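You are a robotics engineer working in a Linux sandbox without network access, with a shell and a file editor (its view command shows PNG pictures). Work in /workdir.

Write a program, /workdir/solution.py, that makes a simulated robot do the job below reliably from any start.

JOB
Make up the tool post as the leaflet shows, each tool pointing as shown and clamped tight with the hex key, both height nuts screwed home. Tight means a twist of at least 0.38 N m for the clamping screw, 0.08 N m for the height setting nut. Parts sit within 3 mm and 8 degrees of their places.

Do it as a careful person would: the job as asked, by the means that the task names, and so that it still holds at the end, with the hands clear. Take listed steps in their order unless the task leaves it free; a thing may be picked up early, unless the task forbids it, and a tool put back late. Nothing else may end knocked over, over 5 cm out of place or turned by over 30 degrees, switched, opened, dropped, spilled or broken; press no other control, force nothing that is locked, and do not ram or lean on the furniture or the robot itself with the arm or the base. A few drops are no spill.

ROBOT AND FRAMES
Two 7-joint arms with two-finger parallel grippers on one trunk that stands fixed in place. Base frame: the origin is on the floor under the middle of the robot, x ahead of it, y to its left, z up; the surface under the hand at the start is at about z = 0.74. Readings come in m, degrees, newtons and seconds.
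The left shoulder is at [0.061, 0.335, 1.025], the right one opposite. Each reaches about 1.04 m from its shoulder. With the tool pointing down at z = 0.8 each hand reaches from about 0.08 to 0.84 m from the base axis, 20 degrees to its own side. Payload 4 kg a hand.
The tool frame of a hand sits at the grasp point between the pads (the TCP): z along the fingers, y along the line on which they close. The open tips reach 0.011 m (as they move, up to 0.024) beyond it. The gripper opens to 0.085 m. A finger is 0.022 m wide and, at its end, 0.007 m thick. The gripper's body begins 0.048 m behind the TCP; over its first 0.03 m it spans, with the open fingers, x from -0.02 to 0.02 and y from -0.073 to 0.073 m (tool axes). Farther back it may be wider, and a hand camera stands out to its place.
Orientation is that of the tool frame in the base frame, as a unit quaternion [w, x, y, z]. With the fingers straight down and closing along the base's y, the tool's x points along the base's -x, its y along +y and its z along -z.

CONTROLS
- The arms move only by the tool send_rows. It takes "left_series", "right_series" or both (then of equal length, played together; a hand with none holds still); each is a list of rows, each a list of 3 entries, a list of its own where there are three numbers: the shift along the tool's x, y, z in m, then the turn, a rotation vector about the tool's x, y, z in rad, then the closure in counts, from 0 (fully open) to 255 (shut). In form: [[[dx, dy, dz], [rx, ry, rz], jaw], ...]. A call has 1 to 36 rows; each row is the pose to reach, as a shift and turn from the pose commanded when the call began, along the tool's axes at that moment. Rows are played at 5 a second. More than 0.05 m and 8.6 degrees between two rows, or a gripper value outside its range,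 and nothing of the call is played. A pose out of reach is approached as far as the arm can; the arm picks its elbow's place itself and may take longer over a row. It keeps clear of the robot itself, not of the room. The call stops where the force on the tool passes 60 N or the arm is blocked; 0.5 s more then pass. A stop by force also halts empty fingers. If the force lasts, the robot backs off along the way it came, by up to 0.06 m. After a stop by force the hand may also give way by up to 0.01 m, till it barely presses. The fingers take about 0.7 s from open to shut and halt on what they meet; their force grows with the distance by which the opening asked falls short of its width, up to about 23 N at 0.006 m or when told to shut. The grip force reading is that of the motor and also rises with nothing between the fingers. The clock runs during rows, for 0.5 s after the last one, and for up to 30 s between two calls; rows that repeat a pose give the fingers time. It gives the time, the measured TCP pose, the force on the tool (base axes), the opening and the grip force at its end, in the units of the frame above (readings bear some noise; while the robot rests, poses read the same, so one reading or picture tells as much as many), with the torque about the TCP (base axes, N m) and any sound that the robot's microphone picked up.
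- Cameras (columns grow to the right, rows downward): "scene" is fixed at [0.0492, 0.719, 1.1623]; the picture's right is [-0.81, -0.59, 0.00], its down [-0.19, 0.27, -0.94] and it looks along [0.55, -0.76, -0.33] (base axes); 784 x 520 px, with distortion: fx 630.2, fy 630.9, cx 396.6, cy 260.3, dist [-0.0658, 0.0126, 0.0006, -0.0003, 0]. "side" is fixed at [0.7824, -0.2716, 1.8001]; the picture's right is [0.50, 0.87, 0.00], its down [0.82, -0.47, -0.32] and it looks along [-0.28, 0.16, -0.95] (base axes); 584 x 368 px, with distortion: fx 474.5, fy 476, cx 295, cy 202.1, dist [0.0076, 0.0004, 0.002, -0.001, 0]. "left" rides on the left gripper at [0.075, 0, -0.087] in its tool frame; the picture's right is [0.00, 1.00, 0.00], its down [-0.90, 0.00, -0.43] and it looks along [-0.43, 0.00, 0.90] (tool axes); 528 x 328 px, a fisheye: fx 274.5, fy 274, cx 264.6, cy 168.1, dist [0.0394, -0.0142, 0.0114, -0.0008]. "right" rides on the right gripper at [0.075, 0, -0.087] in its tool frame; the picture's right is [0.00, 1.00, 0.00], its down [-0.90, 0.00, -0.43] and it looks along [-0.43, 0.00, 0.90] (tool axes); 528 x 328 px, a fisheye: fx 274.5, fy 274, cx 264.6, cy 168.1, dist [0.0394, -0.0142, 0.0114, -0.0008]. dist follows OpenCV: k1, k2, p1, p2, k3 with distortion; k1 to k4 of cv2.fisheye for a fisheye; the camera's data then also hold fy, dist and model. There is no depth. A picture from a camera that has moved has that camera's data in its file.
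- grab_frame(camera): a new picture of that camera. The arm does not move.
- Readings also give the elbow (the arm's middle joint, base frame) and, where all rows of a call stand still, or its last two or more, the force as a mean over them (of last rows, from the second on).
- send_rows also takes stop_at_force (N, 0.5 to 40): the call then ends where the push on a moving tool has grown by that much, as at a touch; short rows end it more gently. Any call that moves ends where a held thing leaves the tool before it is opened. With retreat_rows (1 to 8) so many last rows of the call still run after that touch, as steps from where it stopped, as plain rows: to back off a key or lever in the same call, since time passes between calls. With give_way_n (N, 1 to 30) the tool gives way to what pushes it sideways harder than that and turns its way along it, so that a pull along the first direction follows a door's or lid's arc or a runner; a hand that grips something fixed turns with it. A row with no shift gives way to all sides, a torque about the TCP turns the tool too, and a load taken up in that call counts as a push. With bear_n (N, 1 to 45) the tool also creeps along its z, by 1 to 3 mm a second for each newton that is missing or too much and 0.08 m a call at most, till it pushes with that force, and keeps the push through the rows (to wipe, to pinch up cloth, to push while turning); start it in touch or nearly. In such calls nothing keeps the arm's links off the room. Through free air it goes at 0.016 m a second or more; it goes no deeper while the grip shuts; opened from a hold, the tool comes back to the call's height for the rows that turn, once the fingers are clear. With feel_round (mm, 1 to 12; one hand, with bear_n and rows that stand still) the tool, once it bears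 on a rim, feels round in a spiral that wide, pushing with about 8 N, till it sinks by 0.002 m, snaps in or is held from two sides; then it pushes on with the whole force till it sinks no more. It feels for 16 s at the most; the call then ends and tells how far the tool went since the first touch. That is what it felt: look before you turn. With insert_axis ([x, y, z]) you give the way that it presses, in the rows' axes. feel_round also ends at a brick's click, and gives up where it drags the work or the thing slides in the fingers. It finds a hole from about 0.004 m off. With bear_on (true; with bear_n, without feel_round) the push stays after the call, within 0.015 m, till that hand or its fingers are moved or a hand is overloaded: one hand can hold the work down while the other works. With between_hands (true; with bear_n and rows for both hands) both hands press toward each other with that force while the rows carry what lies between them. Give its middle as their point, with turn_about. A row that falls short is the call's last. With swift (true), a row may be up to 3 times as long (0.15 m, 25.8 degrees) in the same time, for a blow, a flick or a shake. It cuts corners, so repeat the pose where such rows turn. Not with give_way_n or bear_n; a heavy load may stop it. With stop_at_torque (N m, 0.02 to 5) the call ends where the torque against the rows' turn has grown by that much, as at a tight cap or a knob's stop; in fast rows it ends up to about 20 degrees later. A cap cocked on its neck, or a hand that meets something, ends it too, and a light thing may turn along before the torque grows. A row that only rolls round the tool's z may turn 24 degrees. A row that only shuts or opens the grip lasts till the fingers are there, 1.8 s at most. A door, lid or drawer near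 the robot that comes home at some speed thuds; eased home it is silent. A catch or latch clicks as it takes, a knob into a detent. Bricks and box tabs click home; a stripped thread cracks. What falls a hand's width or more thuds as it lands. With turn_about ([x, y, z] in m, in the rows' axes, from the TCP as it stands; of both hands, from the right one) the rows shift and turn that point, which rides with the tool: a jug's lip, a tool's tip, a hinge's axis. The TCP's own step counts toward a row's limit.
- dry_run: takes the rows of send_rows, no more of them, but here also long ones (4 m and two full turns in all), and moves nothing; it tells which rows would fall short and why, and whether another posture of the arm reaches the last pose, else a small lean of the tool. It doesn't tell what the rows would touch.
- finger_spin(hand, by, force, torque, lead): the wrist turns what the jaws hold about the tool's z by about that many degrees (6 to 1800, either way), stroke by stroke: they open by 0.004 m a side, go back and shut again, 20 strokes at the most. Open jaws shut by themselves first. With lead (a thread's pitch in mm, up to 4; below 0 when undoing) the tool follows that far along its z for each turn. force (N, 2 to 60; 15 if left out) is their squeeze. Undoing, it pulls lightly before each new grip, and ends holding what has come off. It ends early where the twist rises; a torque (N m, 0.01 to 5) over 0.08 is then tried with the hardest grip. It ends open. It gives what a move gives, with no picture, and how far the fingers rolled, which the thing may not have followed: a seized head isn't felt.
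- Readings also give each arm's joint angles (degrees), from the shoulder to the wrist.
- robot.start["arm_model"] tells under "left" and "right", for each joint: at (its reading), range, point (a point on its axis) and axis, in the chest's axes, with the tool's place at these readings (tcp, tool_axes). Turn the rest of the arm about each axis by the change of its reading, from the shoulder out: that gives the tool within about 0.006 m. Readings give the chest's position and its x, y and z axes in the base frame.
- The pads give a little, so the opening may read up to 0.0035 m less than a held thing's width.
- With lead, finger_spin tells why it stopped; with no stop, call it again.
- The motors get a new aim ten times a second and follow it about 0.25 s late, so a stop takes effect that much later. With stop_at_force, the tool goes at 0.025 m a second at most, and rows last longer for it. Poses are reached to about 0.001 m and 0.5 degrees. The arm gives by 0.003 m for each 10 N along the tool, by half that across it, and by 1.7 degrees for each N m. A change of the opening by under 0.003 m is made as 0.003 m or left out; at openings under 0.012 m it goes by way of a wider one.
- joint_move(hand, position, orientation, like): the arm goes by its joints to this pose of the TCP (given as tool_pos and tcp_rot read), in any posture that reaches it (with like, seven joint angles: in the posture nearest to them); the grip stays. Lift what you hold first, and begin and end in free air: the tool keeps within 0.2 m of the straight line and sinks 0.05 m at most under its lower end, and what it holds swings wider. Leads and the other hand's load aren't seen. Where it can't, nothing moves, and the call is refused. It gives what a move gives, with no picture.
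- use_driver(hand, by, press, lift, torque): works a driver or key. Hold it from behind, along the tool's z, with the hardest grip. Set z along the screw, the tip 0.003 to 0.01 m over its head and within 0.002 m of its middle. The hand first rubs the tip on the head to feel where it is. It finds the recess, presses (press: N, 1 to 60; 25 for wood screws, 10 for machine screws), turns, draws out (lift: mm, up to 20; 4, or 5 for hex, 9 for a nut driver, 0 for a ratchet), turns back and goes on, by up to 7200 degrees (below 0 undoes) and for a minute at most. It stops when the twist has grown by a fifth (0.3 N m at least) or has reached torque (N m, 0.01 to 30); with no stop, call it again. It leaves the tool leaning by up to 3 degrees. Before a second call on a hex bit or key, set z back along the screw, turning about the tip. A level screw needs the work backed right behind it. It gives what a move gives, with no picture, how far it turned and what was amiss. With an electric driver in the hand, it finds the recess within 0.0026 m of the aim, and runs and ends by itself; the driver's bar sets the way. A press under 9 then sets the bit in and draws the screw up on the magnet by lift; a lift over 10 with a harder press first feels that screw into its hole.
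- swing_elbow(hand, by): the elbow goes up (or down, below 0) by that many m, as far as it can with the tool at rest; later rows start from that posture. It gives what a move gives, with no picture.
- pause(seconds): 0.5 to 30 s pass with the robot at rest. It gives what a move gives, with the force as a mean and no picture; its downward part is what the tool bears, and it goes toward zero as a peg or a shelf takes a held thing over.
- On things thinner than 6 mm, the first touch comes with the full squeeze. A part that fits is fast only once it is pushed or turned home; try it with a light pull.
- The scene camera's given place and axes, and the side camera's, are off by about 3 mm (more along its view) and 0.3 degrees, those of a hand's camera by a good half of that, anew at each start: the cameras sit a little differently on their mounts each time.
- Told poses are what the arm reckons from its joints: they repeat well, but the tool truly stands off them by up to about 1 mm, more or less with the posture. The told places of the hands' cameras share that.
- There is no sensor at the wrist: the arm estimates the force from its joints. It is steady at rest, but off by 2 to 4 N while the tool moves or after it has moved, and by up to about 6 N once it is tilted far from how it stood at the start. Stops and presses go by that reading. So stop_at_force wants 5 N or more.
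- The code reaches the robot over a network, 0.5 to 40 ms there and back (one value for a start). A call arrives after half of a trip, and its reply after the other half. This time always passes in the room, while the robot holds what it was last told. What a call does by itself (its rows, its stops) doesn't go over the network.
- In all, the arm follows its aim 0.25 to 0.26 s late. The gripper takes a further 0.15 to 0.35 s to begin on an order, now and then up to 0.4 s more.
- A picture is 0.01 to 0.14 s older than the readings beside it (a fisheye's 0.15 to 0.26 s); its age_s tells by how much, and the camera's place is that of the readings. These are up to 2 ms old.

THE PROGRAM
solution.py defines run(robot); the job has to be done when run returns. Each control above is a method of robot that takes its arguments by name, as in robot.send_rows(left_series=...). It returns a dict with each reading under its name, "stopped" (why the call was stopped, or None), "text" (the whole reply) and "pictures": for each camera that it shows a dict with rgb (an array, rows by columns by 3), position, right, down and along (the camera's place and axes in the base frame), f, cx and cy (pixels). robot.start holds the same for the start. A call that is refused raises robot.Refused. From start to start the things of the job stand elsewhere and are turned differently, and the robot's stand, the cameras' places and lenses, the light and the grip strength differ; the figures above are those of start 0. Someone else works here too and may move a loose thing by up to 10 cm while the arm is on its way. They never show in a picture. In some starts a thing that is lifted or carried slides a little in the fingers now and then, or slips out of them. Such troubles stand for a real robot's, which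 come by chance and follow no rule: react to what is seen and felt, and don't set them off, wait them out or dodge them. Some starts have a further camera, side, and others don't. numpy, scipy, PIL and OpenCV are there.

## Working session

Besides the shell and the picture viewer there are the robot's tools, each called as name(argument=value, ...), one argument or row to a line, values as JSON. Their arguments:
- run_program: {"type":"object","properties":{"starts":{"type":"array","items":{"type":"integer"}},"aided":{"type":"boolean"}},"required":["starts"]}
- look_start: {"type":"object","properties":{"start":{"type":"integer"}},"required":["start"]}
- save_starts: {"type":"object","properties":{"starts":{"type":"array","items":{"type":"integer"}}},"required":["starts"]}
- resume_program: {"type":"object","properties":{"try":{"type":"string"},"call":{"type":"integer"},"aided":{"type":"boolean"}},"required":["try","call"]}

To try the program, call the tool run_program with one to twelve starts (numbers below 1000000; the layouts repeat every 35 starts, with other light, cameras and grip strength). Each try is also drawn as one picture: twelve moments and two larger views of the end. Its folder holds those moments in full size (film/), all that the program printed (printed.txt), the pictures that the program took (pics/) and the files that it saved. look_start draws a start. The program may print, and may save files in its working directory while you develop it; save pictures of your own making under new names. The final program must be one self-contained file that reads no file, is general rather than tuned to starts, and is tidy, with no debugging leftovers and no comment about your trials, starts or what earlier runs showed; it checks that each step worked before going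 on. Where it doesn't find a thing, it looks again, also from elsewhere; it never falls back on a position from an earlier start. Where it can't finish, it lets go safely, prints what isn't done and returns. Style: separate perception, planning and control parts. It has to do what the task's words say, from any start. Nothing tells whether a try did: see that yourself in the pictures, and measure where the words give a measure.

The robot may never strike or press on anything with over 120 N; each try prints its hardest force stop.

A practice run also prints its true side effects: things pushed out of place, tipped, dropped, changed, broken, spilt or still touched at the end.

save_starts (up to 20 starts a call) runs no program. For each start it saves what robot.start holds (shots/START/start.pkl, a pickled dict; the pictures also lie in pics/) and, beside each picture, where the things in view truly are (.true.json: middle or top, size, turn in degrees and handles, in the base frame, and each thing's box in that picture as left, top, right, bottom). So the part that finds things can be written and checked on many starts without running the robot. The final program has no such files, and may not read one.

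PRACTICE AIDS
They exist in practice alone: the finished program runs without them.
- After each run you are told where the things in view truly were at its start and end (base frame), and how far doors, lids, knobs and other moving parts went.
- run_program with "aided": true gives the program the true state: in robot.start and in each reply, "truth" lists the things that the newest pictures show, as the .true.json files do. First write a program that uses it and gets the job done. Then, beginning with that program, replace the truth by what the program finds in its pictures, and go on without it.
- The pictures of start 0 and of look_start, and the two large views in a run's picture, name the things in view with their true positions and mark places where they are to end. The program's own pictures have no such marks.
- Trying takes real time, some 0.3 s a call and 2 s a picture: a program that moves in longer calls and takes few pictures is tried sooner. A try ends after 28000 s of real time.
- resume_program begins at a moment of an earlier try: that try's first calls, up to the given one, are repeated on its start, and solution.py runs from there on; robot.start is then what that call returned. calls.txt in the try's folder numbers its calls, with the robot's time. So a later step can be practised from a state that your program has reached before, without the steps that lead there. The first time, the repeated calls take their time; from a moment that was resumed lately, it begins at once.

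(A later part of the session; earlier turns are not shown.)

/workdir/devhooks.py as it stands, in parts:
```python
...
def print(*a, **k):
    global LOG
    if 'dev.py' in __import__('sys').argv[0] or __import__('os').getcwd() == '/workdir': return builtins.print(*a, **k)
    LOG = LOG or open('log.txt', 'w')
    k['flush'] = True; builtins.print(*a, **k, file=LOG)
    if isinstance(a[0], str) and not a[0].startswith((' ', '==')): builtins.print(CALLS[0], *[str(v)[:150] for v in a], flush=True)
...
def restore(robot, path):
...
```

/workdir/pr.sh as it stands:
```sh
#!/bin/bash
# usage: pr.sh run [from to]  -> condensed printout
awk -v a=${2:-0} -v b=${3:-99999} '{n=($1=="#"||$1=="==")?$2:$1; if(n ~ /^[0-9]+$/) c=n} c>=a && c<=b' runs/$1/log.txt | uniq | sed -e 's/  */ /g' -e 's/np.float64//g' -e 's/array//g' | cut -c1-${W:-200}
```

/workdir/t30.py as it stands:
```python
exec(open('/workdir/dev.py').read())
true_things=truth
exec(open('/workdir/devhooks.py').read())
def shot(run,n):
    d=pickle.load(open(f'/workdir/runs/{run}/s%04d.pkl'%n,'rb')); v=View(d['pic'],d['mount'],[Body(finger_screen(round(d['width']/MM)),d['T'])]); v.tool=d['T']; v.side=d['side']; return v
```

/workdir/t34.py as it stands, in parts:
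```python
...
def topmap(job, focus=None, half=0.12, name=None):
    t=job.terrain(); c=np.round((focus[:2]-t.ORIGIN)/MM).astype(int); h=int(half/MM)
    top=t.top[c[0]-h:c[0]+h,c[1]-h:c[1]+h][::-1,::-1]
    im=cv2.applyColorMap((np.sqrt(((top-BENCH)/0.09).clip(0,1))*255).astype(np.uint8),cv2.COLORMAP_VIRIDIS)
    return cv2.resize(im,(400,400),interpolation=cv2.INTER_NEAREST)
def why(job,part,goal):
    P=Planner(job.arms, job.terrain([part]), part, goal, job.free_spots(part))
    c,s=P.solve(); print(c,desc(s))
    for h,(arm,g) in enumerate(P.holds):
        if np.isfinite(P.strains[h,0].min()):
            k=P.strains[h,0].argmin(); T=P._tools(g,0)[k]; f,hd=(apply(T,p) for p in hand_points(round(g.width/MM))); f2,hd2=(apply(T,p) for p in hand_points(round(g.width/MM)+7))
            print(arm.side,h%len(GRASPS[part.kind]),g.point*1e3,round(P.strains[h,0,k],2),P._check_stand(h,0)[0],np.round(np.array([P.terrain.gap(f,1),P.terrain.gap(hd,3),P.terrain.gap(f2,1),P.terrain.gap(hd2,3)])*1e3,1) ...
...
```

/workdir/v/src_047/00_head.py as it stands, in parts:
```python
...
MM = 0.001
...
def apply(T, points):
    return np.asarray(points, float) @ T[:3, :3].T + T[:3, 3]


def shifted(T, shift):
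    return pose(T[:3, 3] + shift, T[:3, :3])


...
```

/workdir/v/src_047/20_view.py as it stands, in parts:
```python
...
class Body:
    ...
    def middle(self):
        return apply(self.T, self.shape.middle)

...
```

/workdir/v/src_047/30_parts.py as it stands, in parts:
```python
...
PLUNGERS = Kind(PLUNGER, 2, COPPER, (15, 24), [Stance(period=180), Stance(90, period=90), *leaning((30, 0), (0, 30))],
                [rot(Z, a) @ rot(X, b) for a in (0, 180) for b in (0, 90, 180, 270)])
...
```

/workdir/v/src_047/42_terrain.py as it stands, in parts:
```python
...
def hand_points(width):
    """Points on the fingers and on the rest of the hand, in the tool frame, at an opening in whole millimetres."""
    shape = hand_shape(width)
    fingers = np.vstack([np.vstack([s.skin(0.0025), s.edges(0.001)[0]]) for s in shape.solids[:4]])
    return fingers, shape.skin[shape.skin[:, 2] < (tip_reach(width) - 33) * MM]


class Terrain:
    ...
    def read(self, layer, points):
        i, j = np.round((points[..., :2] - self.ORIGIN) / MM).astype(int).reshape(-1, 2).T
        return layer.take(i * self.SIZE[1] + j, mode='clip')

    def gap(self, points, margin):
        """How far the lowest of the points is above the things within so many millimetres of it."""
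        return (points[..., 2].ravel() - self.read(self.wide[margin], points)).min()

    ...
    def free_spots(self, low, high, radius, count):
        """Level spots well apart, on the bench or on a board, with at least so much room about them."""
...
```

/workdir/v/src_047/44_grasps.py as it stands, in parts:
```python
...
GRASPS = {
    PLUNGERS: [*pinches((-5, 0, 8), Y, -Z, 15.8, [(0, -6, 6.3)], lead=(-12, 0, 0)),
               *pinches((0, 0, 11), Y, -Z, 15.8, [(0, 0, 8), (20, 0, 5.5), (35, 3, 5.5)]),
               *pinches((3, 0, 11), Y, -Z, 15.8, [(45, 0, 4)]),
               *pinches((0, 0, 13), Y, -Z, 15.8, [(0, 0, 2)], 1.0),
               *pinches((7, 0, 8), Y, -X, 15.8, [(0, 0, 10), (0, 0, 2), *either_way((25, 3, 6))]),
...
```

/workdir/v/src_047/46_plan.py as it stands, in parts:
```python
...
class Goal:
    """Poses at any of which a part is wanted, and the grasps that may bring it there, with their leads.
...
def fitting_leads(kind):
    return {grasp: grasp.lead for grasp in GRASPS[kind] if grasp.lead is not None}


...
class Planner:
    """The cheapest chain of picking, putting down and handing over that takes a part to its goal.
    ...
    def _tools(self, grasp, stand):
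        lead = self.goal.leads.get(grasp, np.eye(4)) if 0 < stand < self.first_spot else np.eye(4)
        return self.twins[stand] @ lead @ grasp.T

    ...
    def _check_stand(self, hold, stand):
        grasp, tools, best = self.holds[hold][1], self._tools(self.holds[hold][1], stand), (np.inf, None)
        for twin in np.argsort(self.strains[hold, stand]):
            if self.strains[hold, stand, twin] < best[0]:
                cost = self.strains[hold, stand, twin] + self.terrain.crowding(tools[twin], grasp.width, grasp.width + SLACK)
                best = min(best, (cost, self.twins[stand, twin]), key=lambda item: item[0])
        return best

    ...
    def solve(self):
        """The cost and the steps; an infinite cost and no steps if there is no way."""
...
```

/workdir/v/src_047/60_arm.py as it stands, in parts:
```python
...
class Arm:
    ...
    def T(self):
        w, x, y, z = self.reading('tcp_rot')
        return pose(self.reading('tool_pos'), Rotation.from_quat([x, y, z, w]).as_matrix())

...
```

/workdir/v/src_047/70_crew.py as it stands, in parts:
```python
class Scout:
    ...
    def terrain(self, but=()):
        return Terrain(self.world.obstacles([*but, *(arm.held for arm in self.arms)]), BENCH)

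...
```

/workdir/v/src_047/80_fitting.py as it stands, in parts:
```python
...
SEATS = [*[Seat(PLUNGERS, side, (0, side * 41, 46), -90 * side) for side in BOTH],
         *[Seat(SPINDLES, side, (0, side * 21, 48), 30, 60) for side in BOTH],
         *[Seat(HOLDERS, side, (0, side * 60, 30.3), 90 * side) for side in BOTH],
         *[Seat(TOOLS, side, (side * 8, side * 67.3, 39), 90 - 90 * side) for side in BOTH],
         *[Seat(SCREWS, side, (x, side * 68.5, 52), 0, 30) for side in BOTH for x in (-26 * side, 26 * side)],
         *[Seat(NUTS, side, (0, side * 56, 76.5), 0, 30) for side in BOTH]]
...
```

```bash
cd /workdir && cat t34.py && ls runs/047_start9/*.state && W=220 ./pr.sh 047_start9 0 120 | head -60
```

```text
exec(open('/workdir/t30.py').read())
def topmap(job, focus=None, half=0.12, name=None):
    t=job.terrain(); c=np.round((focus[:2]-t.ORIGIN)/MM).astype(int); h=int(half/MM)
    top=t.top[c[0]-h:c[0]+h,c[1]-h:c[1]+h][::-1,::-1]
    im=cv2.applyColorMap((np.sqrt(((top-BENCH)/0.09).clip(0,1))*255).astype(np.uint8),cv2.COLORMAP_VIRIDIS)
    return cv2.resize(im,(400,400),interpolation=cv2.INTER_NEAREST)
def why(job,part,goal):
    P=Planner(job.arms, job.terrain([part]), part, goal, job.free_spots(part))
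    c,s=P.solve(); print(c,desc(s))
    for h,(arm,g) in enumerate(P.holds):
        if np.isfinite(P.strains[h,0].min()):
            k=P.strains[h,0].argmin(); T=P._tools(g,0)[k]; f,hd=(apply(T,p) for p in hand_points(round(g.width/MM))); f2,hd2=(apply(T,p) for p in hand_points(round(g.width/MM)+7))
            print(arm.side,h%len(GRASPS[part.kind]),g.point*1e3,round(P.strains[h,0,k],2),P._check_stand(h,0)[0],np.round(np.array([P.terrain.gap(f,1),P.terrain.gap(hd,3),P.terrain.gap(f2,1),P.terrain.gap(hd2,3)])*1e3,1))
def allshots(run,lo=0,hi=99999): return [shot(run,int(f[-8:-4])) for f in sorted(glob.glob(f'runs/{run}/s*.pkl')) if lo<=int(f[-8:-4])<=hi]
runs/047_start9/c0000.state
runs/047_start9/c0076.state
runs/047_start9/c0119.state
runs/047_start9/c0136.state
runs/047_start9/c0170.state
runs/047_start9/c0208.state
runs/047_start9/c0246.state
runs/047_start9/c0284.state
== 0 find the things 0 t 0.0 wall 0 cpu 1
 75 survey {'screw': 1} 3 [ 705.01 -119.28 739.59] 
 76 DRIFT block [ -0. -0.7 0.4 -90. ]
== 76 draw the block within reach 0 t 98.2 wall 243 cpu 63
 76 plan tool 0.18 pick r g15 tilt6 | place r g15 tilt0
 83 inspect tool [-0.39 -0.38 -0.05] 0.71 TRUE [-0.63 0.26 0.53] yaw -167.0 102 tilt 6 5.2 
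 83 plan tool 0.02 pick r g1 tilt5 | place r g1 tilt0
 87 hover [0.33 0.6 0.37] 0.64 TRUE [-0.79 -0.34 0.2 ] yaw -167.0 102 tilt 6 5.1 
 89 took 12.1 11.8 28.9 
 91 gauge [0.62 0.63 0.45] [ 0.64 0.43 -0.15] 0.6 TRUE [-1.39 -0.07 0.67] yaw -168.0 102 tilt 6 4.6 
 91 plan tool 0.01 place r g1 tilt0
 95 gauge [-1.24 -0.22 -0.94] [-0.42 -0.95 0.43] 0.6 TRUE [0.14 0.89 0.19] yaw 90.0 0 tilt 1 0.8 
 104 shoved [19.4 0.1 1.7] [-45.78 -2.21 7.71] -50.0 
 119 DRIFT block [-34. -0.7 0.4 -90. ]
== 119 fit the left plunger 0 t 190.3 wall 298 cpu 72
 119 plan plunger inf 
```

```bash
cd /workdir && cat src/80_fitting.py
```

```text
# ======================================================================================================
# The job
# ======================================================================================================

class Seat:
    """The place of a part in the block's frame, as the leaflet shows it; a turn by `period` degrees leaves it the same."""

    def __init__(self, kind, side, position, yaw=0, period=360):
        self.kind, self.side = kind, side
        self.poses = [pose(np.array(position) * MM, rot(Z, yaw + more)) for more in range(0, 360, period)]
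        self.T = self.poses[0]
        row = '' if kind is not SCREWS else 'far ' if position[0] > 0 else 'near '
        self.name = f'the {row}{"left" if side > 0 else "right"} {kind.name}'


# Of two screws, that one comes first whose turning drags the tool against the back of its slot.
SEATS = [*[Seat(PLUNGERS, side, (0, side * 41, 46), -90 * side) for side in BOTH],
         *[Seat(SPINDLES, side, (0, side * 21, 48), 30, 60) for side in BOTH],
         *[Seat(HOLDERS, side, (0, side * 60, 30.3), 90 * side) for side in BOTH],
         *[Seat(TOOLS, side, (side * 8, side * 67.3, 39), 90 - 90 * side) for side in BOTH],
         *[Seat(SCREWS, side, (x, side * 68.5, 52), 0, 30) for side in BOTH for x in (-26 * side, 26 * side)],
         *[Seat(NUTS, side, (0, side * 56, 76.5), 0, 30) for side in BOTH]]
SPINDLE_SEATS, SCREW_SEATS = ([seat for seat in SEATS if seat.kind is kind] for kind in (SPINDLES, SCREWS))

HOLDER_TOP = 30.3 + HOLDER_HEIGHT
SCREW_SINK, NUT_SINK, THREAD = 0.0075, 0.0073, 1.25    # how far each runs down its thread; the pitch in millimetres


class Fitter(Porter):
    """Putting each kind of part in its seat."""

    def place(self, seat):
        return self.world.block.T @ seat.T

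    def fetch(self, seat, via, leads=None, height=0.0):
        """Get hold of a part for a seat; gives the arm, and the pose in the block's frame that the part is to take."""
        part = self.spare(seat.kind, self.place(seat)[:3, 3] + seat.side * 0.2 * Y)
        block = self.world.block.T
        places = [shifted(block @ T, height * Z) for T in seat.poses]
        step = self.bring(part, Goal(places, leads or fitting_leads(seat.kind), block[:3, :3] @ via))
        return step.arm, shifted(inverse(block) @ step.T, -height * Z)

    def line_up(self, arm, T):
        """Bring the held part to a pose in the block's frame, and take a last look at both."""
        self.go(arm, arm.carrying(self.world.block.T @ T))
        view = arm.look()
        self.sight(view)
        self.gauge(arm, view)

    def insert(self, arm, T, out, mouth, depth, spiral, play=0.0015):
        """Slide the held part towards the pose T, against the direction `out` (both in the block's frame).

        It meets its hole at the distance `mouth` from there, and has to get to the distance `depth`.
        """
        self.line_up(arm, shifted(T, (mouth + 0.009) * out))
        place, out = self.world.block.T @ T, self.world.block.T[:3, :3] @ out
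        start = arm.carrying(shifted(place, (mouth + 0.003) * out))
        arm.glide(start, step=0.005, rest=2)

        def short():
            return (arm.held.T - place)[:3, 3] @ out - depth

        arm.move(-short() * out, step=0.003, stop_at_force=7)
        note('insert', (inverse(self.world.block.T) @ arm.held.T)[:3, 3] / MM, short() / MM)
        for _ in range(2):
            if short() > play:
                arm.play([arm.T] * 10, bear_n=8, feel_round=spiral, insert_axis=(-out @ arm.T[:3, :3]).tolist())
                note('felt', (inverse(self.world.block.T) @ arm.held.T)[:3, 3] / MM, short() / MM)
            if short() > play:
                arm.push(shifted(arm.T, -short() * out), 10)
        if short() > play:
            arm.move((mouth + 0.009 - depth - short()) * out, step=0.004)
            raise Trouble(f'the {arm.held.kind.name} did not go in')

    def let_go(self, arm, seat, T, slack=SLACK):
        part = arm.held
        arm.release(slack)
        part.seat, part.T = seat, self.world.block.T @ T
        return part

    def examine(self, arm, part, shift_mm, facing=None, shape=None, spot=None):
        """Look at a fitted part, or at that `shape` of it; gives the view, and its shift from the seat in the block's frame."""
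        views = self.close_views(arm, part.middle if spot is None else apply(part.T, spot), 1, 0.16, facing)
        if not views:
            raise Trouble(f'the {part.kind.name} cannot be looked at')
        self.sight(views[0])
        body = Body(shape or part.shape, part.T)
        refit(body, views, shift_mm, 1, self.world.bodies([part]), (6, 4, 2.5, 1.5), slack=0.1)
        part.T, part.match = body.T, body.match
        error = (inverse(self.world.block.T) @ part.T - part.seat.T)[:3, 3]
        note('examine', error / MM, part.match, view=views[0], bodies=[body, *self.world.bodies([part])])
        return views[0], error

    def fitted(self, seat):
        return next((part for part in self.world.parts if part.seat is seat), None)

    def fit_plunger(self, seat):
        out = seat.side * Y
        if not self.fitted(seat):
            arm, T = self.fetch(seat, 0.017 * out)
            self.insert(arm, T, out, 0.02, 0.012, 3, play=0.002)
            arm.push(shifted(arm.T, -0.005 * self.world.block.T[:3, :3] @ out), 6, step=0.002)
            note('deeper', (inverse(self.world.block.T) @ arm.held.T)[:3, 3] / MM, arm.force)
            self.let_go(arm, seat, T)
            arm.move(self.world.block.T[:3, :3] @ out * 0.022)
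        self.press_flush(self.fitted(seat))

    def press_flush(self, plunger):
        """Push a plunger home with the side of the shut fingers, and see that it fills its hole."""
        block, side = self.world.block.T, plunger.seat.side
        out, face = side * block[:3, 1], apply(block, np.array([0, side * 50.9, 48]) * MM)
        arm = self.arm_near(face)
        goal = self.upright(arm, face + 0.032 * out, 0, [heading(out), heading(-out)])
        self.go(arm, goal, 0.0)
        proud = arm.push(shifted(goal, -0.023 * out), 8) - 0.002
        note('flush', proud / MM, arm.force)
        arm.glide(goal, step=0.01)
        plunger.T = self.place(plunger.seat)
        view, _ = self.examine(arm, plunger, 0.3, out)
        warmth = view.sample(view.tint, view.project(apply(plunger.T, PLUNGER_FACE))[None])[0, :, 1].mean()
        note('warmth', warmth)
        if warmth < 0.25:
            raise Missing(plunger)
        if proud > 0.0015:
            raise Trouble('the plunger stands proud')

    def fit_spindle(self, seat):
        arm = self.arm_near(self.place(seat)[:3, 3])
        if not self.fitted(seat):
            arm, T = self.fetch(seat, 0.035 * Z)
            self.insert(arm, T, Z, 0.0276, arm.grasp.lead[2, 3], 3, play=0.002)
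            self.let_go(arm, seat, T)
            arm.move(0.03 * Z)
        spindle = self.fitted(seat)
        view, _ = self.examine(arm, spindle, 1, Z)
        if spindle.match < 0.3:
            raise Missing(spindle)
        if self.fitted(SEATS[-1]) and FORCE: self.square_up(spindle)    # dev
        if abs(find_turn(view, self.place(seat))) > 3.5:
            self.square_up(spindle)

    def square_up(self, spindle):
        """Feel for the flats of a spindle's head, and turn them as the leaflet shows."""
        place = self.place(spindle.seat)
        arm = self.arm_near(place[:3, 3])
        square = self.upright(arm, apply(place, 0.037 * Z), 0.021, [heading(place[:3, 0]) + a for a in range(0, 360, 60)], [spindle])
        self.go(arm, shifted(square, 0.02 * Z), 0.021)
        arm.push(square, 10)
        for turn in (0, 16, -16, 30, 8, -8, 23, -23):
            arm.glide(turned(square, rot(Z, turn), square[:3, 3]))
            arm.set_jaw(SHUT)
            on_flats = 0.012 < arm.width < 0.0146
            note('square', turn, arm.width / MM)
            if on_flats:
                arm.glide(square, turn=4, rest=2)
            arm.set_jaw(jaw_for(0.021))
            if on_flats:
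                break
        arm.move(0.02 * Z)
        if not on_flats:
            raise Trouble('the spindle could not be turned square')

    def fit_holder(self, seat):
        if not self.fitted(seat):
            arm, T = self.fetch(seat, 0.047 * Z)
            self.insert(arm, T, Z, 0.0457, 0.006, 3, play=0.003)
            self.let_go(arm, seat, T, 0.01)
            arm.move(0.02 * Z)
        stud = apply(self.place(seat), np.array([STUD_X, 0, 55]) * MM)
        height = self.feel_height(self.arm_near(stud), stud, 12)
        if height < -0.003:
            raise Missing(self.fitted(seat))
        if height > 0.002:
            raise Trouble('the holder has not slid home')

    def fit_tool(self, seat):
        if not self.fitted(seat):
            self.slot_tool(seat)
        tool = self.fitted(seat)
        arm = self.arm_near(self.place(seat)[:3, 3])
        for beyond, play in ((-0.5 * MM, 0.0018), (0.3 * MM, 0.0022), (MM, 0.0026)):
            self.nudge_tool(arm, tool, beyond)
            view, error = self.examine(arm, tool, (2.5, 1.5, 0.3), Z, TOOL_ENDS, INSERT[0])
            note('insert shows', insert_shows(tool, [view], ()))
            if tool.match < 0.3 or insert_shows(tool, [view], ()) < 0:
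                raise Missing(tool)
            if np.linalg.norm(error) < play:
                return
        raise Trouble('the tool does not lie in its place')

    def bed_tool(self, arm, T):
        """Press the held tool on its holder's top, which lays it level in the fingers and tells how high it hangs."""
        along = arm.grasp.point[0] * X
        bed = pose(np.array([-30, np.sign(T[1, 3]) * 71, HOLDER_TOP]) * MM, T[:3, :3]) @ pose(-along)
        self.go(arm, self.world.block.T @ shifted(bed, 0.035 * Z) @ arm.grasp.T)
        view = arm.look()
        self.sight(view)
        self.gauge(arm, view)
        bed = self.world.block.T @ bed
        slid = apply(arm.grasp.T @ arm.grip, arm.grasp.point)[0] - along[0]
        arm.glide(shifted(bed @ arm.grasp.T, 0.012 * Z), step=0.008)
        left = arm.push(shifted(bed @ arm.grasp.T, -0.004 * Z), 8, step=0.003)
        note('bed', left / MM - 4, slid / MM, arm.force)
        rise = arm.T[2, 3] - (bed @ arm.grasp.T)[2, 3]
        arm.grip = arm.first_grip = inverse(arm.grasp.T) @ pose([slid, 0, -rise])
        arm.move(0.004 * Z, step=0.002)
        if not 0.002 < left < 0.009:
            arm.move(0.03 * Z)
            self.lay_aside(arm.held)
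            raise Trouble('the tool has slid in the fingers')
        return slid

    def slot_tool(self, seat):
        """Swing a tool sideways into its slot, held towards the end that faces the robot; that end goes in first."""
        end = -seat.side
        leads = {grasp: lead for grasp, lead in fitting_leads(TOOLS).items() if grasp.point[0] * end > 0}
        arm, T = self.fetch(seat, np.array([32, seat.side * 8, 63]) * MM, leads)
        slid = self.bed_tool(arm, T)
        lead = shifted(arm.grasp.lead, slid * X)
        pivot = (0.042 * end - 0.008 - lead[0, 3]) * X

        def aside(out, yaw, rise=0.0):
            swung = shifted(lead @ turned(np.eye(4), rot(Z, -end * yaw), pivot), np.array([0, out, rise]) * MM)
            return arm.carrying(self.world.block.T @ T @ swung)

        width, clear = arm.width, aside(21, 8, 32)
        arm.glide(clear, step=0.008, turn=3)
        for rise in (0, 0.9, -0.9):
            arm.glide(aside(19, 8, rise), step=0.008, rest=2)
            left = arm.push(aside(9, 8, rise), 9)
            if left < 0.002:
                left = arm.push(aside(-0.3, -0.7, rise), 9)
            note('slot', rise, left / MM, (inverse(self.world.block.T) @ arm.held.T)[:3, 3] / MM, arm.width / MM, arm.force)
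            if arm.distance(aside(-0.3, -0.7, rise)) < 0.002 and arm.width < width + 0.0006:
                self.let_go(arm, seat, T @ pose(lead[0, 3] * X))
                arm.move(0.035 * Z)
                return
            arm.glide(aside(19, 8, rise), step=0.005)
        arm.glide(clear, step=0.008)
        raise Trouble('the tool did not go into its slot')

    def nudge_tool(self, arm, tool, beyond):
        """Push a tool along its slot, away from the robot, to its place or a little beyond.

        Its square end is pushed with the shut fingers, steering it against the back of the slot; its point is caught in
        a gap between them.
        """
        block, seat = self.world.block.T, tool.seat
        end, y, gap, steer = (-45.8, 67.8, 0.0, -3) if seat.side > 0 else (-56.8, -67.5, 0.005, 0)
        behind, way = max(0.0, (seat.T - inverse(block) @ tool.T)[0, 3]), block[:3, :3] @ level(steer)
        edge = block @ pose(np.array([end, y, 44]) * MM + beyond * X, rot(Z, steer) @ rot(Y, -10) @ DOWN)
        edge = edge @ pose(np.array([11, 0, -tip_reach(0)]) * MM)
        goal, back = min([edge, edge @ pose(rotation=rot(Z, 180))], key=arm.reach.strain), -(behind + 0.011) * way
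        self.go(arm, shifted(goal, back + 0.02 * Z), gap)
        if arm.push(shifted(goal, back), 10, step=0.01) < 0.003:
            arm.push(goal, 10)
            tool.T = shifted(self.place(seat), (arm.T - goal)[:3, 3] @ block[:3, 0] * block[:3, 0])
        note('nudged', (arm.T - goal)[:3, 3] / MM, arm.force, arm.width / MM)
        arm.play([shifted(arm.T, -0.008 * way + z * Z) for z in (0, 0.01, 0.025)])

    def fit_screw(self, seat):
        height = None
        if not self.fitted(seat):
            arm, T = self.fetch(seat, 0.017 * Z, height=SCREW_SINK + MM)
            self.insert(arm, T, Z, 0.0157, SCREW_SINK - MM, 2.5, play=0.003)
            self.let_go(arm, seat, T)
            height = SCREW_SINK
        self.run_down(self.fitted(seat), height, 0.0045, lead=1.0)

    def fit_nut(self, seat):
        height = None
        if not self.fitted(seat):
            arm, T = self.fetch(seat, 0.013 * Z, height=NUT_SINK)
            self.start_nut(arm, T)
            self.let_go(arm, seat, T)
            height = NUT_SINK - MM
        self.run_down(self.fitted(seat), height, 0.007, lead=THREAD, torque=0.17)

    def start_nut(self, arm, T):
        """Set the held nut on its stud and turn it until the thread holds against a light pull."""
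        self.line_up(arm, shifted(T, 0.02 * Z))
        place = self.world.block.T @ T
        for _ in range(3):
            goal = arm.carrying(shifted(place, (NUT_SINK + 0.005) * Z))
            arm.glide(goal, step=0.005)
            arm.play([turned(goal, rot(Z, turn), place[:3, 3]) for turn in np.linspace(0, arm.roll + 150, 36)[1:]])
            arm.move(-0.007 * Z, step=0.002, stop_at_force=6)
            start = arm.T
            arm.play([shifted(turned(start, rot(Z, -8 * k), place[:3, 3]), 1.3 * MM * max(0.0, 1 - k / 18) * level(50 * k))
                      for k in range(1, 37)], bear_n=5)
            seated, before = arm.T, arm.force
            arm.move(0.004 * Z, step=0.001, stop_at_force=7)
            rise = arm.T[2, 3] - seated[2, 3]
            note('nut', (inverse(self.world.block.T) @ seated @ arm.grip)[:3, 3] / MM, rise / MM, before, arm.force)
            if rise < 0.003:
                return
            arm.move(0.012 * Z)
            self.gauge(arm)
        raise Trouble('the nut did not catch its thread')

    def run_down(self, part, height, depth, **options):
        """Spin a screw or a nut down with the finger tips, `depth` below its top, until it bears.

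        `height` is how far it has to go, if that is known.
        """
        width, length = GRASPS[part.kind][0].width + SLACK, part.shape.corners[:, 2].max()
        for _ in range(4):
            top, stopped = apply(self.place(part.seat), length * Z), None
            arm = self.arm_near(top)
            if height is not None:
                grip = self.upright(arm, top + (height - depth) * Z, width, but=[part])
                there = [a for a in self.arms if angle(a.T[:3, 2], -Z) < 5 and a.distance(grip) < 0.004]
                if there:
                    arm = there[0]
                else:
                    self.go(arm, shifted(grip, 0.02 * Z), width)
                    self.sight(arm.look())
                    top, before = apply(self.place(part.seat), length * Z), top
                    arm.push(shifted(grip, top - before), 8)
                stopped = any(arm.twirl(1500, **options) for _ in range(4))
                arm.move(0.02 * Z)
            height = self.feel_height(arm, top)
            if height < -0.003:
                raise Missing(part)
            if stopped and height < 0.0015:
                return
        raise Trouble(f'the {part.kind.name} did not run down its thread')
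```

```bash
cd /workdir && cat t30.py | head -60; cat > t60.py <<'EOF'
exec(open('/workdir/t34.py').read())
job=restore(None,'047_start9/c0136')
ps=[p for p in job.world.parts if p.kind is PLUNGERS]
for p in ps: print(p.middle, p.T[:3,:3].round(2))
job=restore(None,'047_start9/c0119')
part=min([p for p in job.world.parts if p.kind is PLUNGERS], key=lambda p: abs(p.middle[1]))
print(part.T.round(3))
seat=SEATS[0]; block=job.world.block.T
goal=Goal([block@T for T in seat.poses], fitting_leads(PLUNGERS), block[:3,:3]@(0.017*Y))
print(job.free_spots(part))
why(job,part,goal)
cv2.imwrite('v/a.png',topmap(job,part.middle,0.25))
EOF
python3 t60.py
```

```text
exec(open('/workdir/dev.py').read())
true_things=truth
exec(open('/workdir/devhooks.py').read())
def shot(run,n):
    d=pickle.load(open(f'/workdir/runs/{run}/s%04d.pkl'%n,'rb')); v=View(d['pic'],d['mount'],[Body(finger_screen(round(d['width']/MM)),d['T'])]); v.tool=d['T']; v.side=d['side']; return v
[0.57 0.01 0.75] [[ 0.    0.01  1.  ]
 [ 0.    1.   -0.01]
 [-1.    0.    0.  ]]
[ 0.68 -0.31  0.76] [[ 0.58 -0.81  0.01]
 [ 0.81  0.58  0.03]
 [-0.03 -0.01  1.  ]]
[[-0.   -0.01  1.    0.57]
 [ 0.01  1.    0.01  0.01]
 [-1.    0.01 -0.    0.75]
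 [ 0.    0.    0.    1.  ]]
[array([0.7 , 0.28, 0.74]), array([0.51, 0.26, 0.74]), array([ 0.55, -0.03,  0.74]), array([ 0.72, -0.54,  0.74]), array([ 0.51, -0.5 ,  0.74]), array([0.49, 0.04, 0.74]), array([ 0.58, -0.23,  0.74]), array([ 0.49, -0.41,  0.74]), array([0.49, 0.13, 0.74]), array([ 0.49, -0.32,  0.74])]
inf 
left 4 [ 0.  0. 11.] 0.0 inf [ -4.  -53.5  -3.9 -53.5]
left 5 [ 0.  0. 11.] 0.68 inf [ -4.  -32.   -3.9 -32. ]
left 6 [ 0.  0. 11.] 0.0 inf [  0.7 -15.9   0.9 -15.9]
left 7 [ 0.  0. 11.] 0.41 inf [  0.7  -8.7   0.9 -11.7]
left 8 [ 3.  0. 11.] 0.0 inf [ 2.9 -0.3  3.1  1.6]
left 9 [ 3.  0. 11.] 0.19 inf [ 2.9  1.8  3.1 -2. ]
left 12 [7. 0. 8.] 0.0 0.002408242165472881 [ 7.3 41.3  7.6 41.5]
left 13 [7. 0. 8.] 0.0 0.002408242165414227 [ 7.3 41.3  7.6 41.5]
left 14 [7. 0. 8.] 0.0 0.002408242165472881 [15.3 49.3 15.6 49.5]
left 15 [7. 0. 8.] 0.0 0.002408242165414227 [15.3 49.3 15.6 49.5]
left 16 [7. 0. 8.] 0.04 0.03632256387670661 [ 6.2 26.9  6.4 27.1]
left 17 [7. 0. 8.] 0.04 0.03632256387670661 [ 6.2 23.7  6.4 26.3]
left 18 [7. 0. 8.] 0.04 0.03632150592760165 [ 6.2 23.7  6.4 26.3]
left 19 [7. 0. 8.] 0.04 0.03632150592760165 [ 6.2 26.9  6.4 27.1]
right 4 [ 0.  0. 11.] 0.0 inf [ -1.8 -55.5  -1.7 -55.5]
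right 5 [ 0.  0. 11.] 0.63 inf [ -1.8 -55.5  -1.7 -55.5]
right 6 [ 0.  0. 11.] 0.0 inf [  0.7 -25.4   0.8 -31.1]
right 7 [ 0.  0. 11.] 0.37 inf [  0.7 -25.3   0.8 -31.1]
right 8 [ 3.  0. 11.] 0.0 inf [2.7 2.3 2.9 2.3]
right 9 [ 3.  0. 11.] 0.17 inf [2.7 2.3 2.9 2.3]
right 12 [7. 0. 8.] 0.0 0.002408242165414227 [ 7.3 41.3  7.6 41.5]
right 13 [7. 0. 8.] 0.0 0.002408242165472881 [ 7.3 41.3  7.6 41.5]
right 14 [7. 0. 8.] 0.0 0.002408242165414227 [15.3 49.3 15.6 49.5]
right 15 [7. 0. 8.] 0.0 0.002408242165472881 [15.3 49.3 15.6 49.5]
right 16 [7. 0. 8.] 0.02 0.019267771650019035 [ 6.  34.9  6.2 35.1]
right 17 [7. 0. 8.] 0.02 0.019267771650019035 [ 6.  34.9  6.2 35.1]
right 18 [7. 0. 8.] 0.02 0.019268110216613815 [ 6.  34.9  6.2 35.1]
right 19 [7. 0. 8.] 0.02 0.019268110216613815 [ 6.  34.9  6.2 35.1]
```

```bash
cd /workdir && cat >> t60.py <<'EOF'
part.T=shifted(part.T,np.array([0.524,-0.009,0.75])-part.middle)
P=Planner(job.arms, job.terrain([part]), part, goal, job.free_spots(part))
print(P.solve()[0])
for h in (8,9,28+4,28+5):
  if h<len(P.holds):
    arm,g=P.holds[h]
    for k,T in enumerate(P._tools(g,0)):
        f,hd=(apply(T,p) for p in hand_points(round(g.width/MM)))
        gaps=hd[:,2]-P.terrain.read(P.terrain.wide[3],hd); i=gaps.argmin()
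        print(arm.side,h,k,T[:3,2].round(2),round(P.strains[h,0,k],2),round(P.terrain.gap(f,1)*1e3,1),round(gaps[i]*1e3,1),hand_points(16)[1][i]*1e3,hd[i])
print(len(GRASPS[PLUNGERS]))
EOF
python3 t60.py | tail -36; grep -n "PLUNGERS =" -A12 src/30_parts.py
```

```text
right 18 [7. 0. 8.] 0.02 0.019268110216613815 [ 6.  34.9  6.2 35.1]
right 19 [7. 0. 8.] 0.02 0.019268110216613815 [ 6.  34.9  6.2 35.1]
inf
left 8 0 [-0.71 -0.02  0.71] inf -24.6 -289.2 [ -48.    0. -350.] [ 0.75 -0.    0.45]
left 8 1 [-0.01  0.7   0.71] inf -24.7 -317.2 [ -23.39  -40.99 -350.  ] [ 0.49 -0.26  0.47]
left 8 2 [0.71 0.   0.71] inf -24.6 -288.6 [ -48.    0. -350.] [ 0.29 -0.01  0.45]
left 8 3 [ 0.01 -0.71  0.7 ] inf -24.3 -286.7 [ -48.    0. -350.] [0.52 0.22 0.45]
left 8 4 [-0.71 -0.   -0.71] inf 2.2 16.5 [ 97.  16. -82.] [ 0.67 -0.02  0.76]
left 8 5 [ 0.01 -0.7  -0.71] 0.0 2.5 9.7 [ 97.  16. -82.] [0.54 0.14 0.76]
left 8 6 [ 0.71  0.02 -0.71] 0.16 2.3 16.9 [ 97. -16. -82.] [ 0.38 -0.03  0.76]
left 8 7 [-0.01  0.71 -0.7 ] inf 2.3 7.4 [ 97. -16. -82.] [ 0.54 -0.15  0.76]
left 9 0 [-0.71 -0.02  0.71] inf -24.6 -289.2 [  48.    0. -350.] [ 0.75 -0.    0.45]
left 9 1 [-0.01  0.7   0.71] inf -24.7 -313.7 [  18.37   44.35 -350.  ] [ 0.48 -0.26  0.47]
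left 9 2 [0.71 0.   0.71] inf -24.6 -288.6 [  48.    0. -350.] [ 0.29 -0.01  0.45]
left 9 3 [ 0.01 -0.71  0.7 ] inf -24.3 -286.7 [  48.    0. -350.] [0.52 0.22 0.45]
left 9 4 [-0.71 -0.   -0.71] inf 2.2 17.6 [-15.    36.36 -12.74] [0.56 0.03 0.77]
left 9 5 [ 0.01 -0.7  -0.71] 0.34 2.5 17.3 [-15.   -34.45 -12.28] [0.56 0.03 0.77]
left 9 6 [ 0.71  0.02 -0.71] 0.78 2.3 23.4 [-15.    23.    -9.55] [ 0.49 -0.03  0.76]
left 9 7 [-0.01  0.71 -0.7 ] inf 2.3 22.3 [-58. -22. -82.] [ 0.5  -0.13  0.78]
right 32 0 [-0.71 -0.02  0.71] inf -24.6 -289.2 [ -48.    0. -350.] [ 0.75 -0.    0.45]
right 32 1 [-0.01  0.7   0.71] inf -24.7 -317.2 [ -23.39  -40.99 -350.  ] [ 0.49 -0.26  0.47]
right 32 2 [0.71 0.   0.71] inf -24.6 -288.6 [ -48.    0. -350.] [ 0.29 -0.01  0.45]
right 32 3 [ 0.01 -0.71  0.7 ] inf -24.3 -286.7 [ -48.    0. -350.] [0.52 0.22 0.45]
right 32 4 [-0.71 -0.   -0.71] inf 2.2 16.5 [ 97.  16. -82.] [ 0.67 -0.02  0.76]
right 32 5 [ 0.01 -0.7  -0.71] inf 2.5 9.7 [ 97.  16. -82.] [0.54 0.14 0.76]
right 32 6 [ 0.71  0.02 -0.71] 0.3 2.3 16.9 [ 97. -16. -82.] [ 0.38 -0.03  0.76]
right 32 7 [-0.01  0.71 -0.7 ] 0.0 2.3 7.4 [ 97. -16. -82.] [ 0.54 -0.15  0.76]
right 33 0 [-0.71 -0.02  0.71] inf -24.6 -289.2 [  48.    0. -350.] [ 0.75 -0.    0.45]
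right 33 1 [-0.01  0.7   0.71] inf -24.7 -313.7 [  18.37   44.35 -350.  ] [ 0.48 -0.26  0.47]
right 33 2 [0.71 0.   0.71] inf -24.6 -288.6 [  48.    0. -350.] [ 0.29 -0.01  0.45]
right 33 3 [ 0.01 -0.71  0.7 ] inf -24.3 -286.7 [  48.    0. -350.] [0.52 0.22 0.45]
right 33 4 [-0.71 -0.   -0.71] inf 2.2 17.6 [-15.    36.36 -12.74] [0.56 0.03 0.77]
right 33 5 [ 0.01 -0.7  -0.71] inf 2.5 17.3 [-15.   -34.45 -12.28] [0.56 0.03 0.77]
right 33 6 [ 0.71  0.02 -0.71] 1.12 2.3 23.4 [-15.    23.    -9.55] [ 0.49 -0.03  0.76]
right 33 7 [-0.01  0.71 -0.7 ] 0.35 2.3 22.3 [-58. -22. -82.] [ 0.5  -0.13  0.78]
24
29:PLUNGERS = Kind(PLUNGER, 2, COPPER, (15, 24), [Stance(period=180), Stance(90, period=90), *leaning((30, 0), (0, 30))],
30-                [rot(Z, a) @ rot(X, b) for a in (0, 180) for b in (0, 90, 180, 270)])
31-SPINDLES = Kind(SPINDLE, 2, SILVER, (18, 27, 42, 54),
32-                [Stance(period=60), Stance(82), Stance(180, period=1),
33-                 *leaning((15, 0), (65, 0), (100, 0))], [rot(Z, 60 * k) for k in range(6)])
34-HOLDERS = Kind(HOLDER, 2, DARK, (36, 45), [Stance(), Stance(90), Stance(-90), Stance(roll=90),
35-                                           *leaning((16, 0), (-16, 0), (0, 9), (0, -9), floors=(0, 5))])
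36-TOOLS = Kind(TOOL, 2, DARK, (12, 21, 27), [Stance(floors=(0, BOARD_TOP, 16)), *leaning((7, 0), (-7, 0), (15, 0))])
37-SCREWS = Kind(SCREW, 4, SILVER, (9, 18, 27, 39), [Stance(period=1), Stance(180, period=1),
38-                                                  Stance(82), *leaning((60, 0), (105, 0))], round_=True)
39-NUTS = Kind(NUT, 2, SILVER, (21, 30, 39), [Stance(period=1), Stance(180, period=1), Stance(98),
40-                                           *leaning((20, 0), (75, 0), (115, 0))], round_=True)
41-KEYS = Kind(KEY, 1, DARK, (6, 15, 21), [Stance(roll=roll, floors=(0, BOARD_TOP, 16)) for roll in (90, -90)]
```

View /workdir/v/a.png

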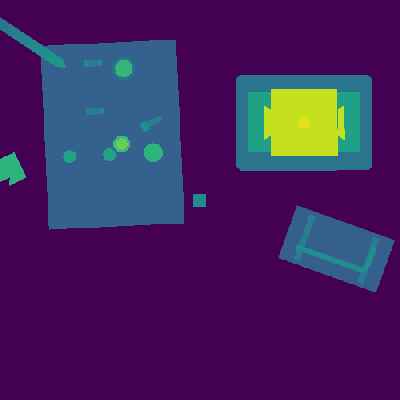

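```bash
cd /workdir && cat >> t60.py <<'EOF'
print('----')
n=len(P.holds)
for h,(arm,g) in enumerate(P.holds):
    pl=[P._check_stand(h,s)[0] for s in range(1,P.first_spot)]
    sp=[P._check_stand(h,s)[0] for s in range(P.first_spot,len(P.stands))]
    sp=np.array(sp).reshape(-1,2,12)
    print(arm.side,h%24,'now',round(P._check_stand(h,0)[0],2),'place',np.round(pl,2),'lying',np.isfinite(sp[:,0]).sum(),'onend',np.isfinite(sp[:,1]).sum())
print(len(P.checked))
EOF
python3 t60.py | sed -n '/----/,$p'
```

```text
----
left 0 now inf place [inf] lying 60 onend 0
left 1 now inf place [inf] lying 60 onend 0
left 2 now inf place [inf] lying 60 onend 0
left 3 now inf place [inf] lying 60 onend 0
left 4 now inf place [inf] lying 66 onend 0
left 5 now inf place [inf] lying 68 onend 0
left 6 now inf place [inf] lying 0 onend 0
left 7 now inf place [inf] lying 0 onend 0
left 8 now 0.16 place [inf] lying 0 onend 68
left 9 now 0.34 place [inf] lying 0 onend 76
left 10 now inf place [inf] lying 60 onend 0
left 11 now inf place [inf] lying 60 onend 0
left 12 now 0.0 place [inf] lying 0 onend 60
left 13 now 0.0 place [inf] lying 0 onend 60
left 14 now 0.0 place [inf] lying 0 onend 60
left 15 now 0.0 place [inf] lying 0 onend 60
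left 16 now 0.16 place [inf] lying 0 onend 88
left 17 now 0.01 place [inf] lying 0 onend 76
left 18 now 0.01 place [inf] lying 0 onend 76
left 19 now 0.16 place [inf] lying 0 onend 88
left 20 now inf place [inf] lying 60 onend 0
left 21 now inf place [inf] lying 60 onend 0
left 22 now inf place [inf] lying 62 onend 0
left 23 now inf place [inf] lying 64 onend 0
right 0 now inf place [3.06] lying 96 onend 0
right 1 now inf place [3.07] lying 94 onend 0
right 2 now inf place [inf] lying 92 onend 0
right 3 now inf place [inf] lying 92 onend 0
right 4 now inf place [inf] lying 92 onend 0
right 5 now inf place [inf] lying 100 onend 0
right 6 now inf place [inf] lying 0 onend 0
right 7 now inf place [inf] lying 0 onend 0
right 8 now 0.3 place [inf] lying 0 onend 104
right 9 now 0.35 place [inf] lying 0 onend 108
right 10 now inf place [inf] lying 96 onend 0
right 11 now inf place [inf] lying 96 onend 0
right 12 now 0.0 place [inf] lying 0 onend 96
right 13 now 0.0 place [inf] lying 0 onend 96
right 14 now 0.0 place [inf] lying 0 onend 96
right 15 now 0.0 place [inf] lying 0 onend 96
right 16 now 0.12 place [inf] lying 0 onend 108
right 17 now 0.0 place [inf] lying 0 onend 108
right 18 now 0.0 place [inf] lying 0 onend 108
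right 19 now 0.12 place [inf] lying 0 onend 108
right 20 now inf place [inf] lying 92 onend 0
right 21 now inf place [inf] lying 92 onend 0
right 22 now inf place [inf] lying 86 onend 0
right 23 now inf place [inf] lying 94 onend 0
1253
```

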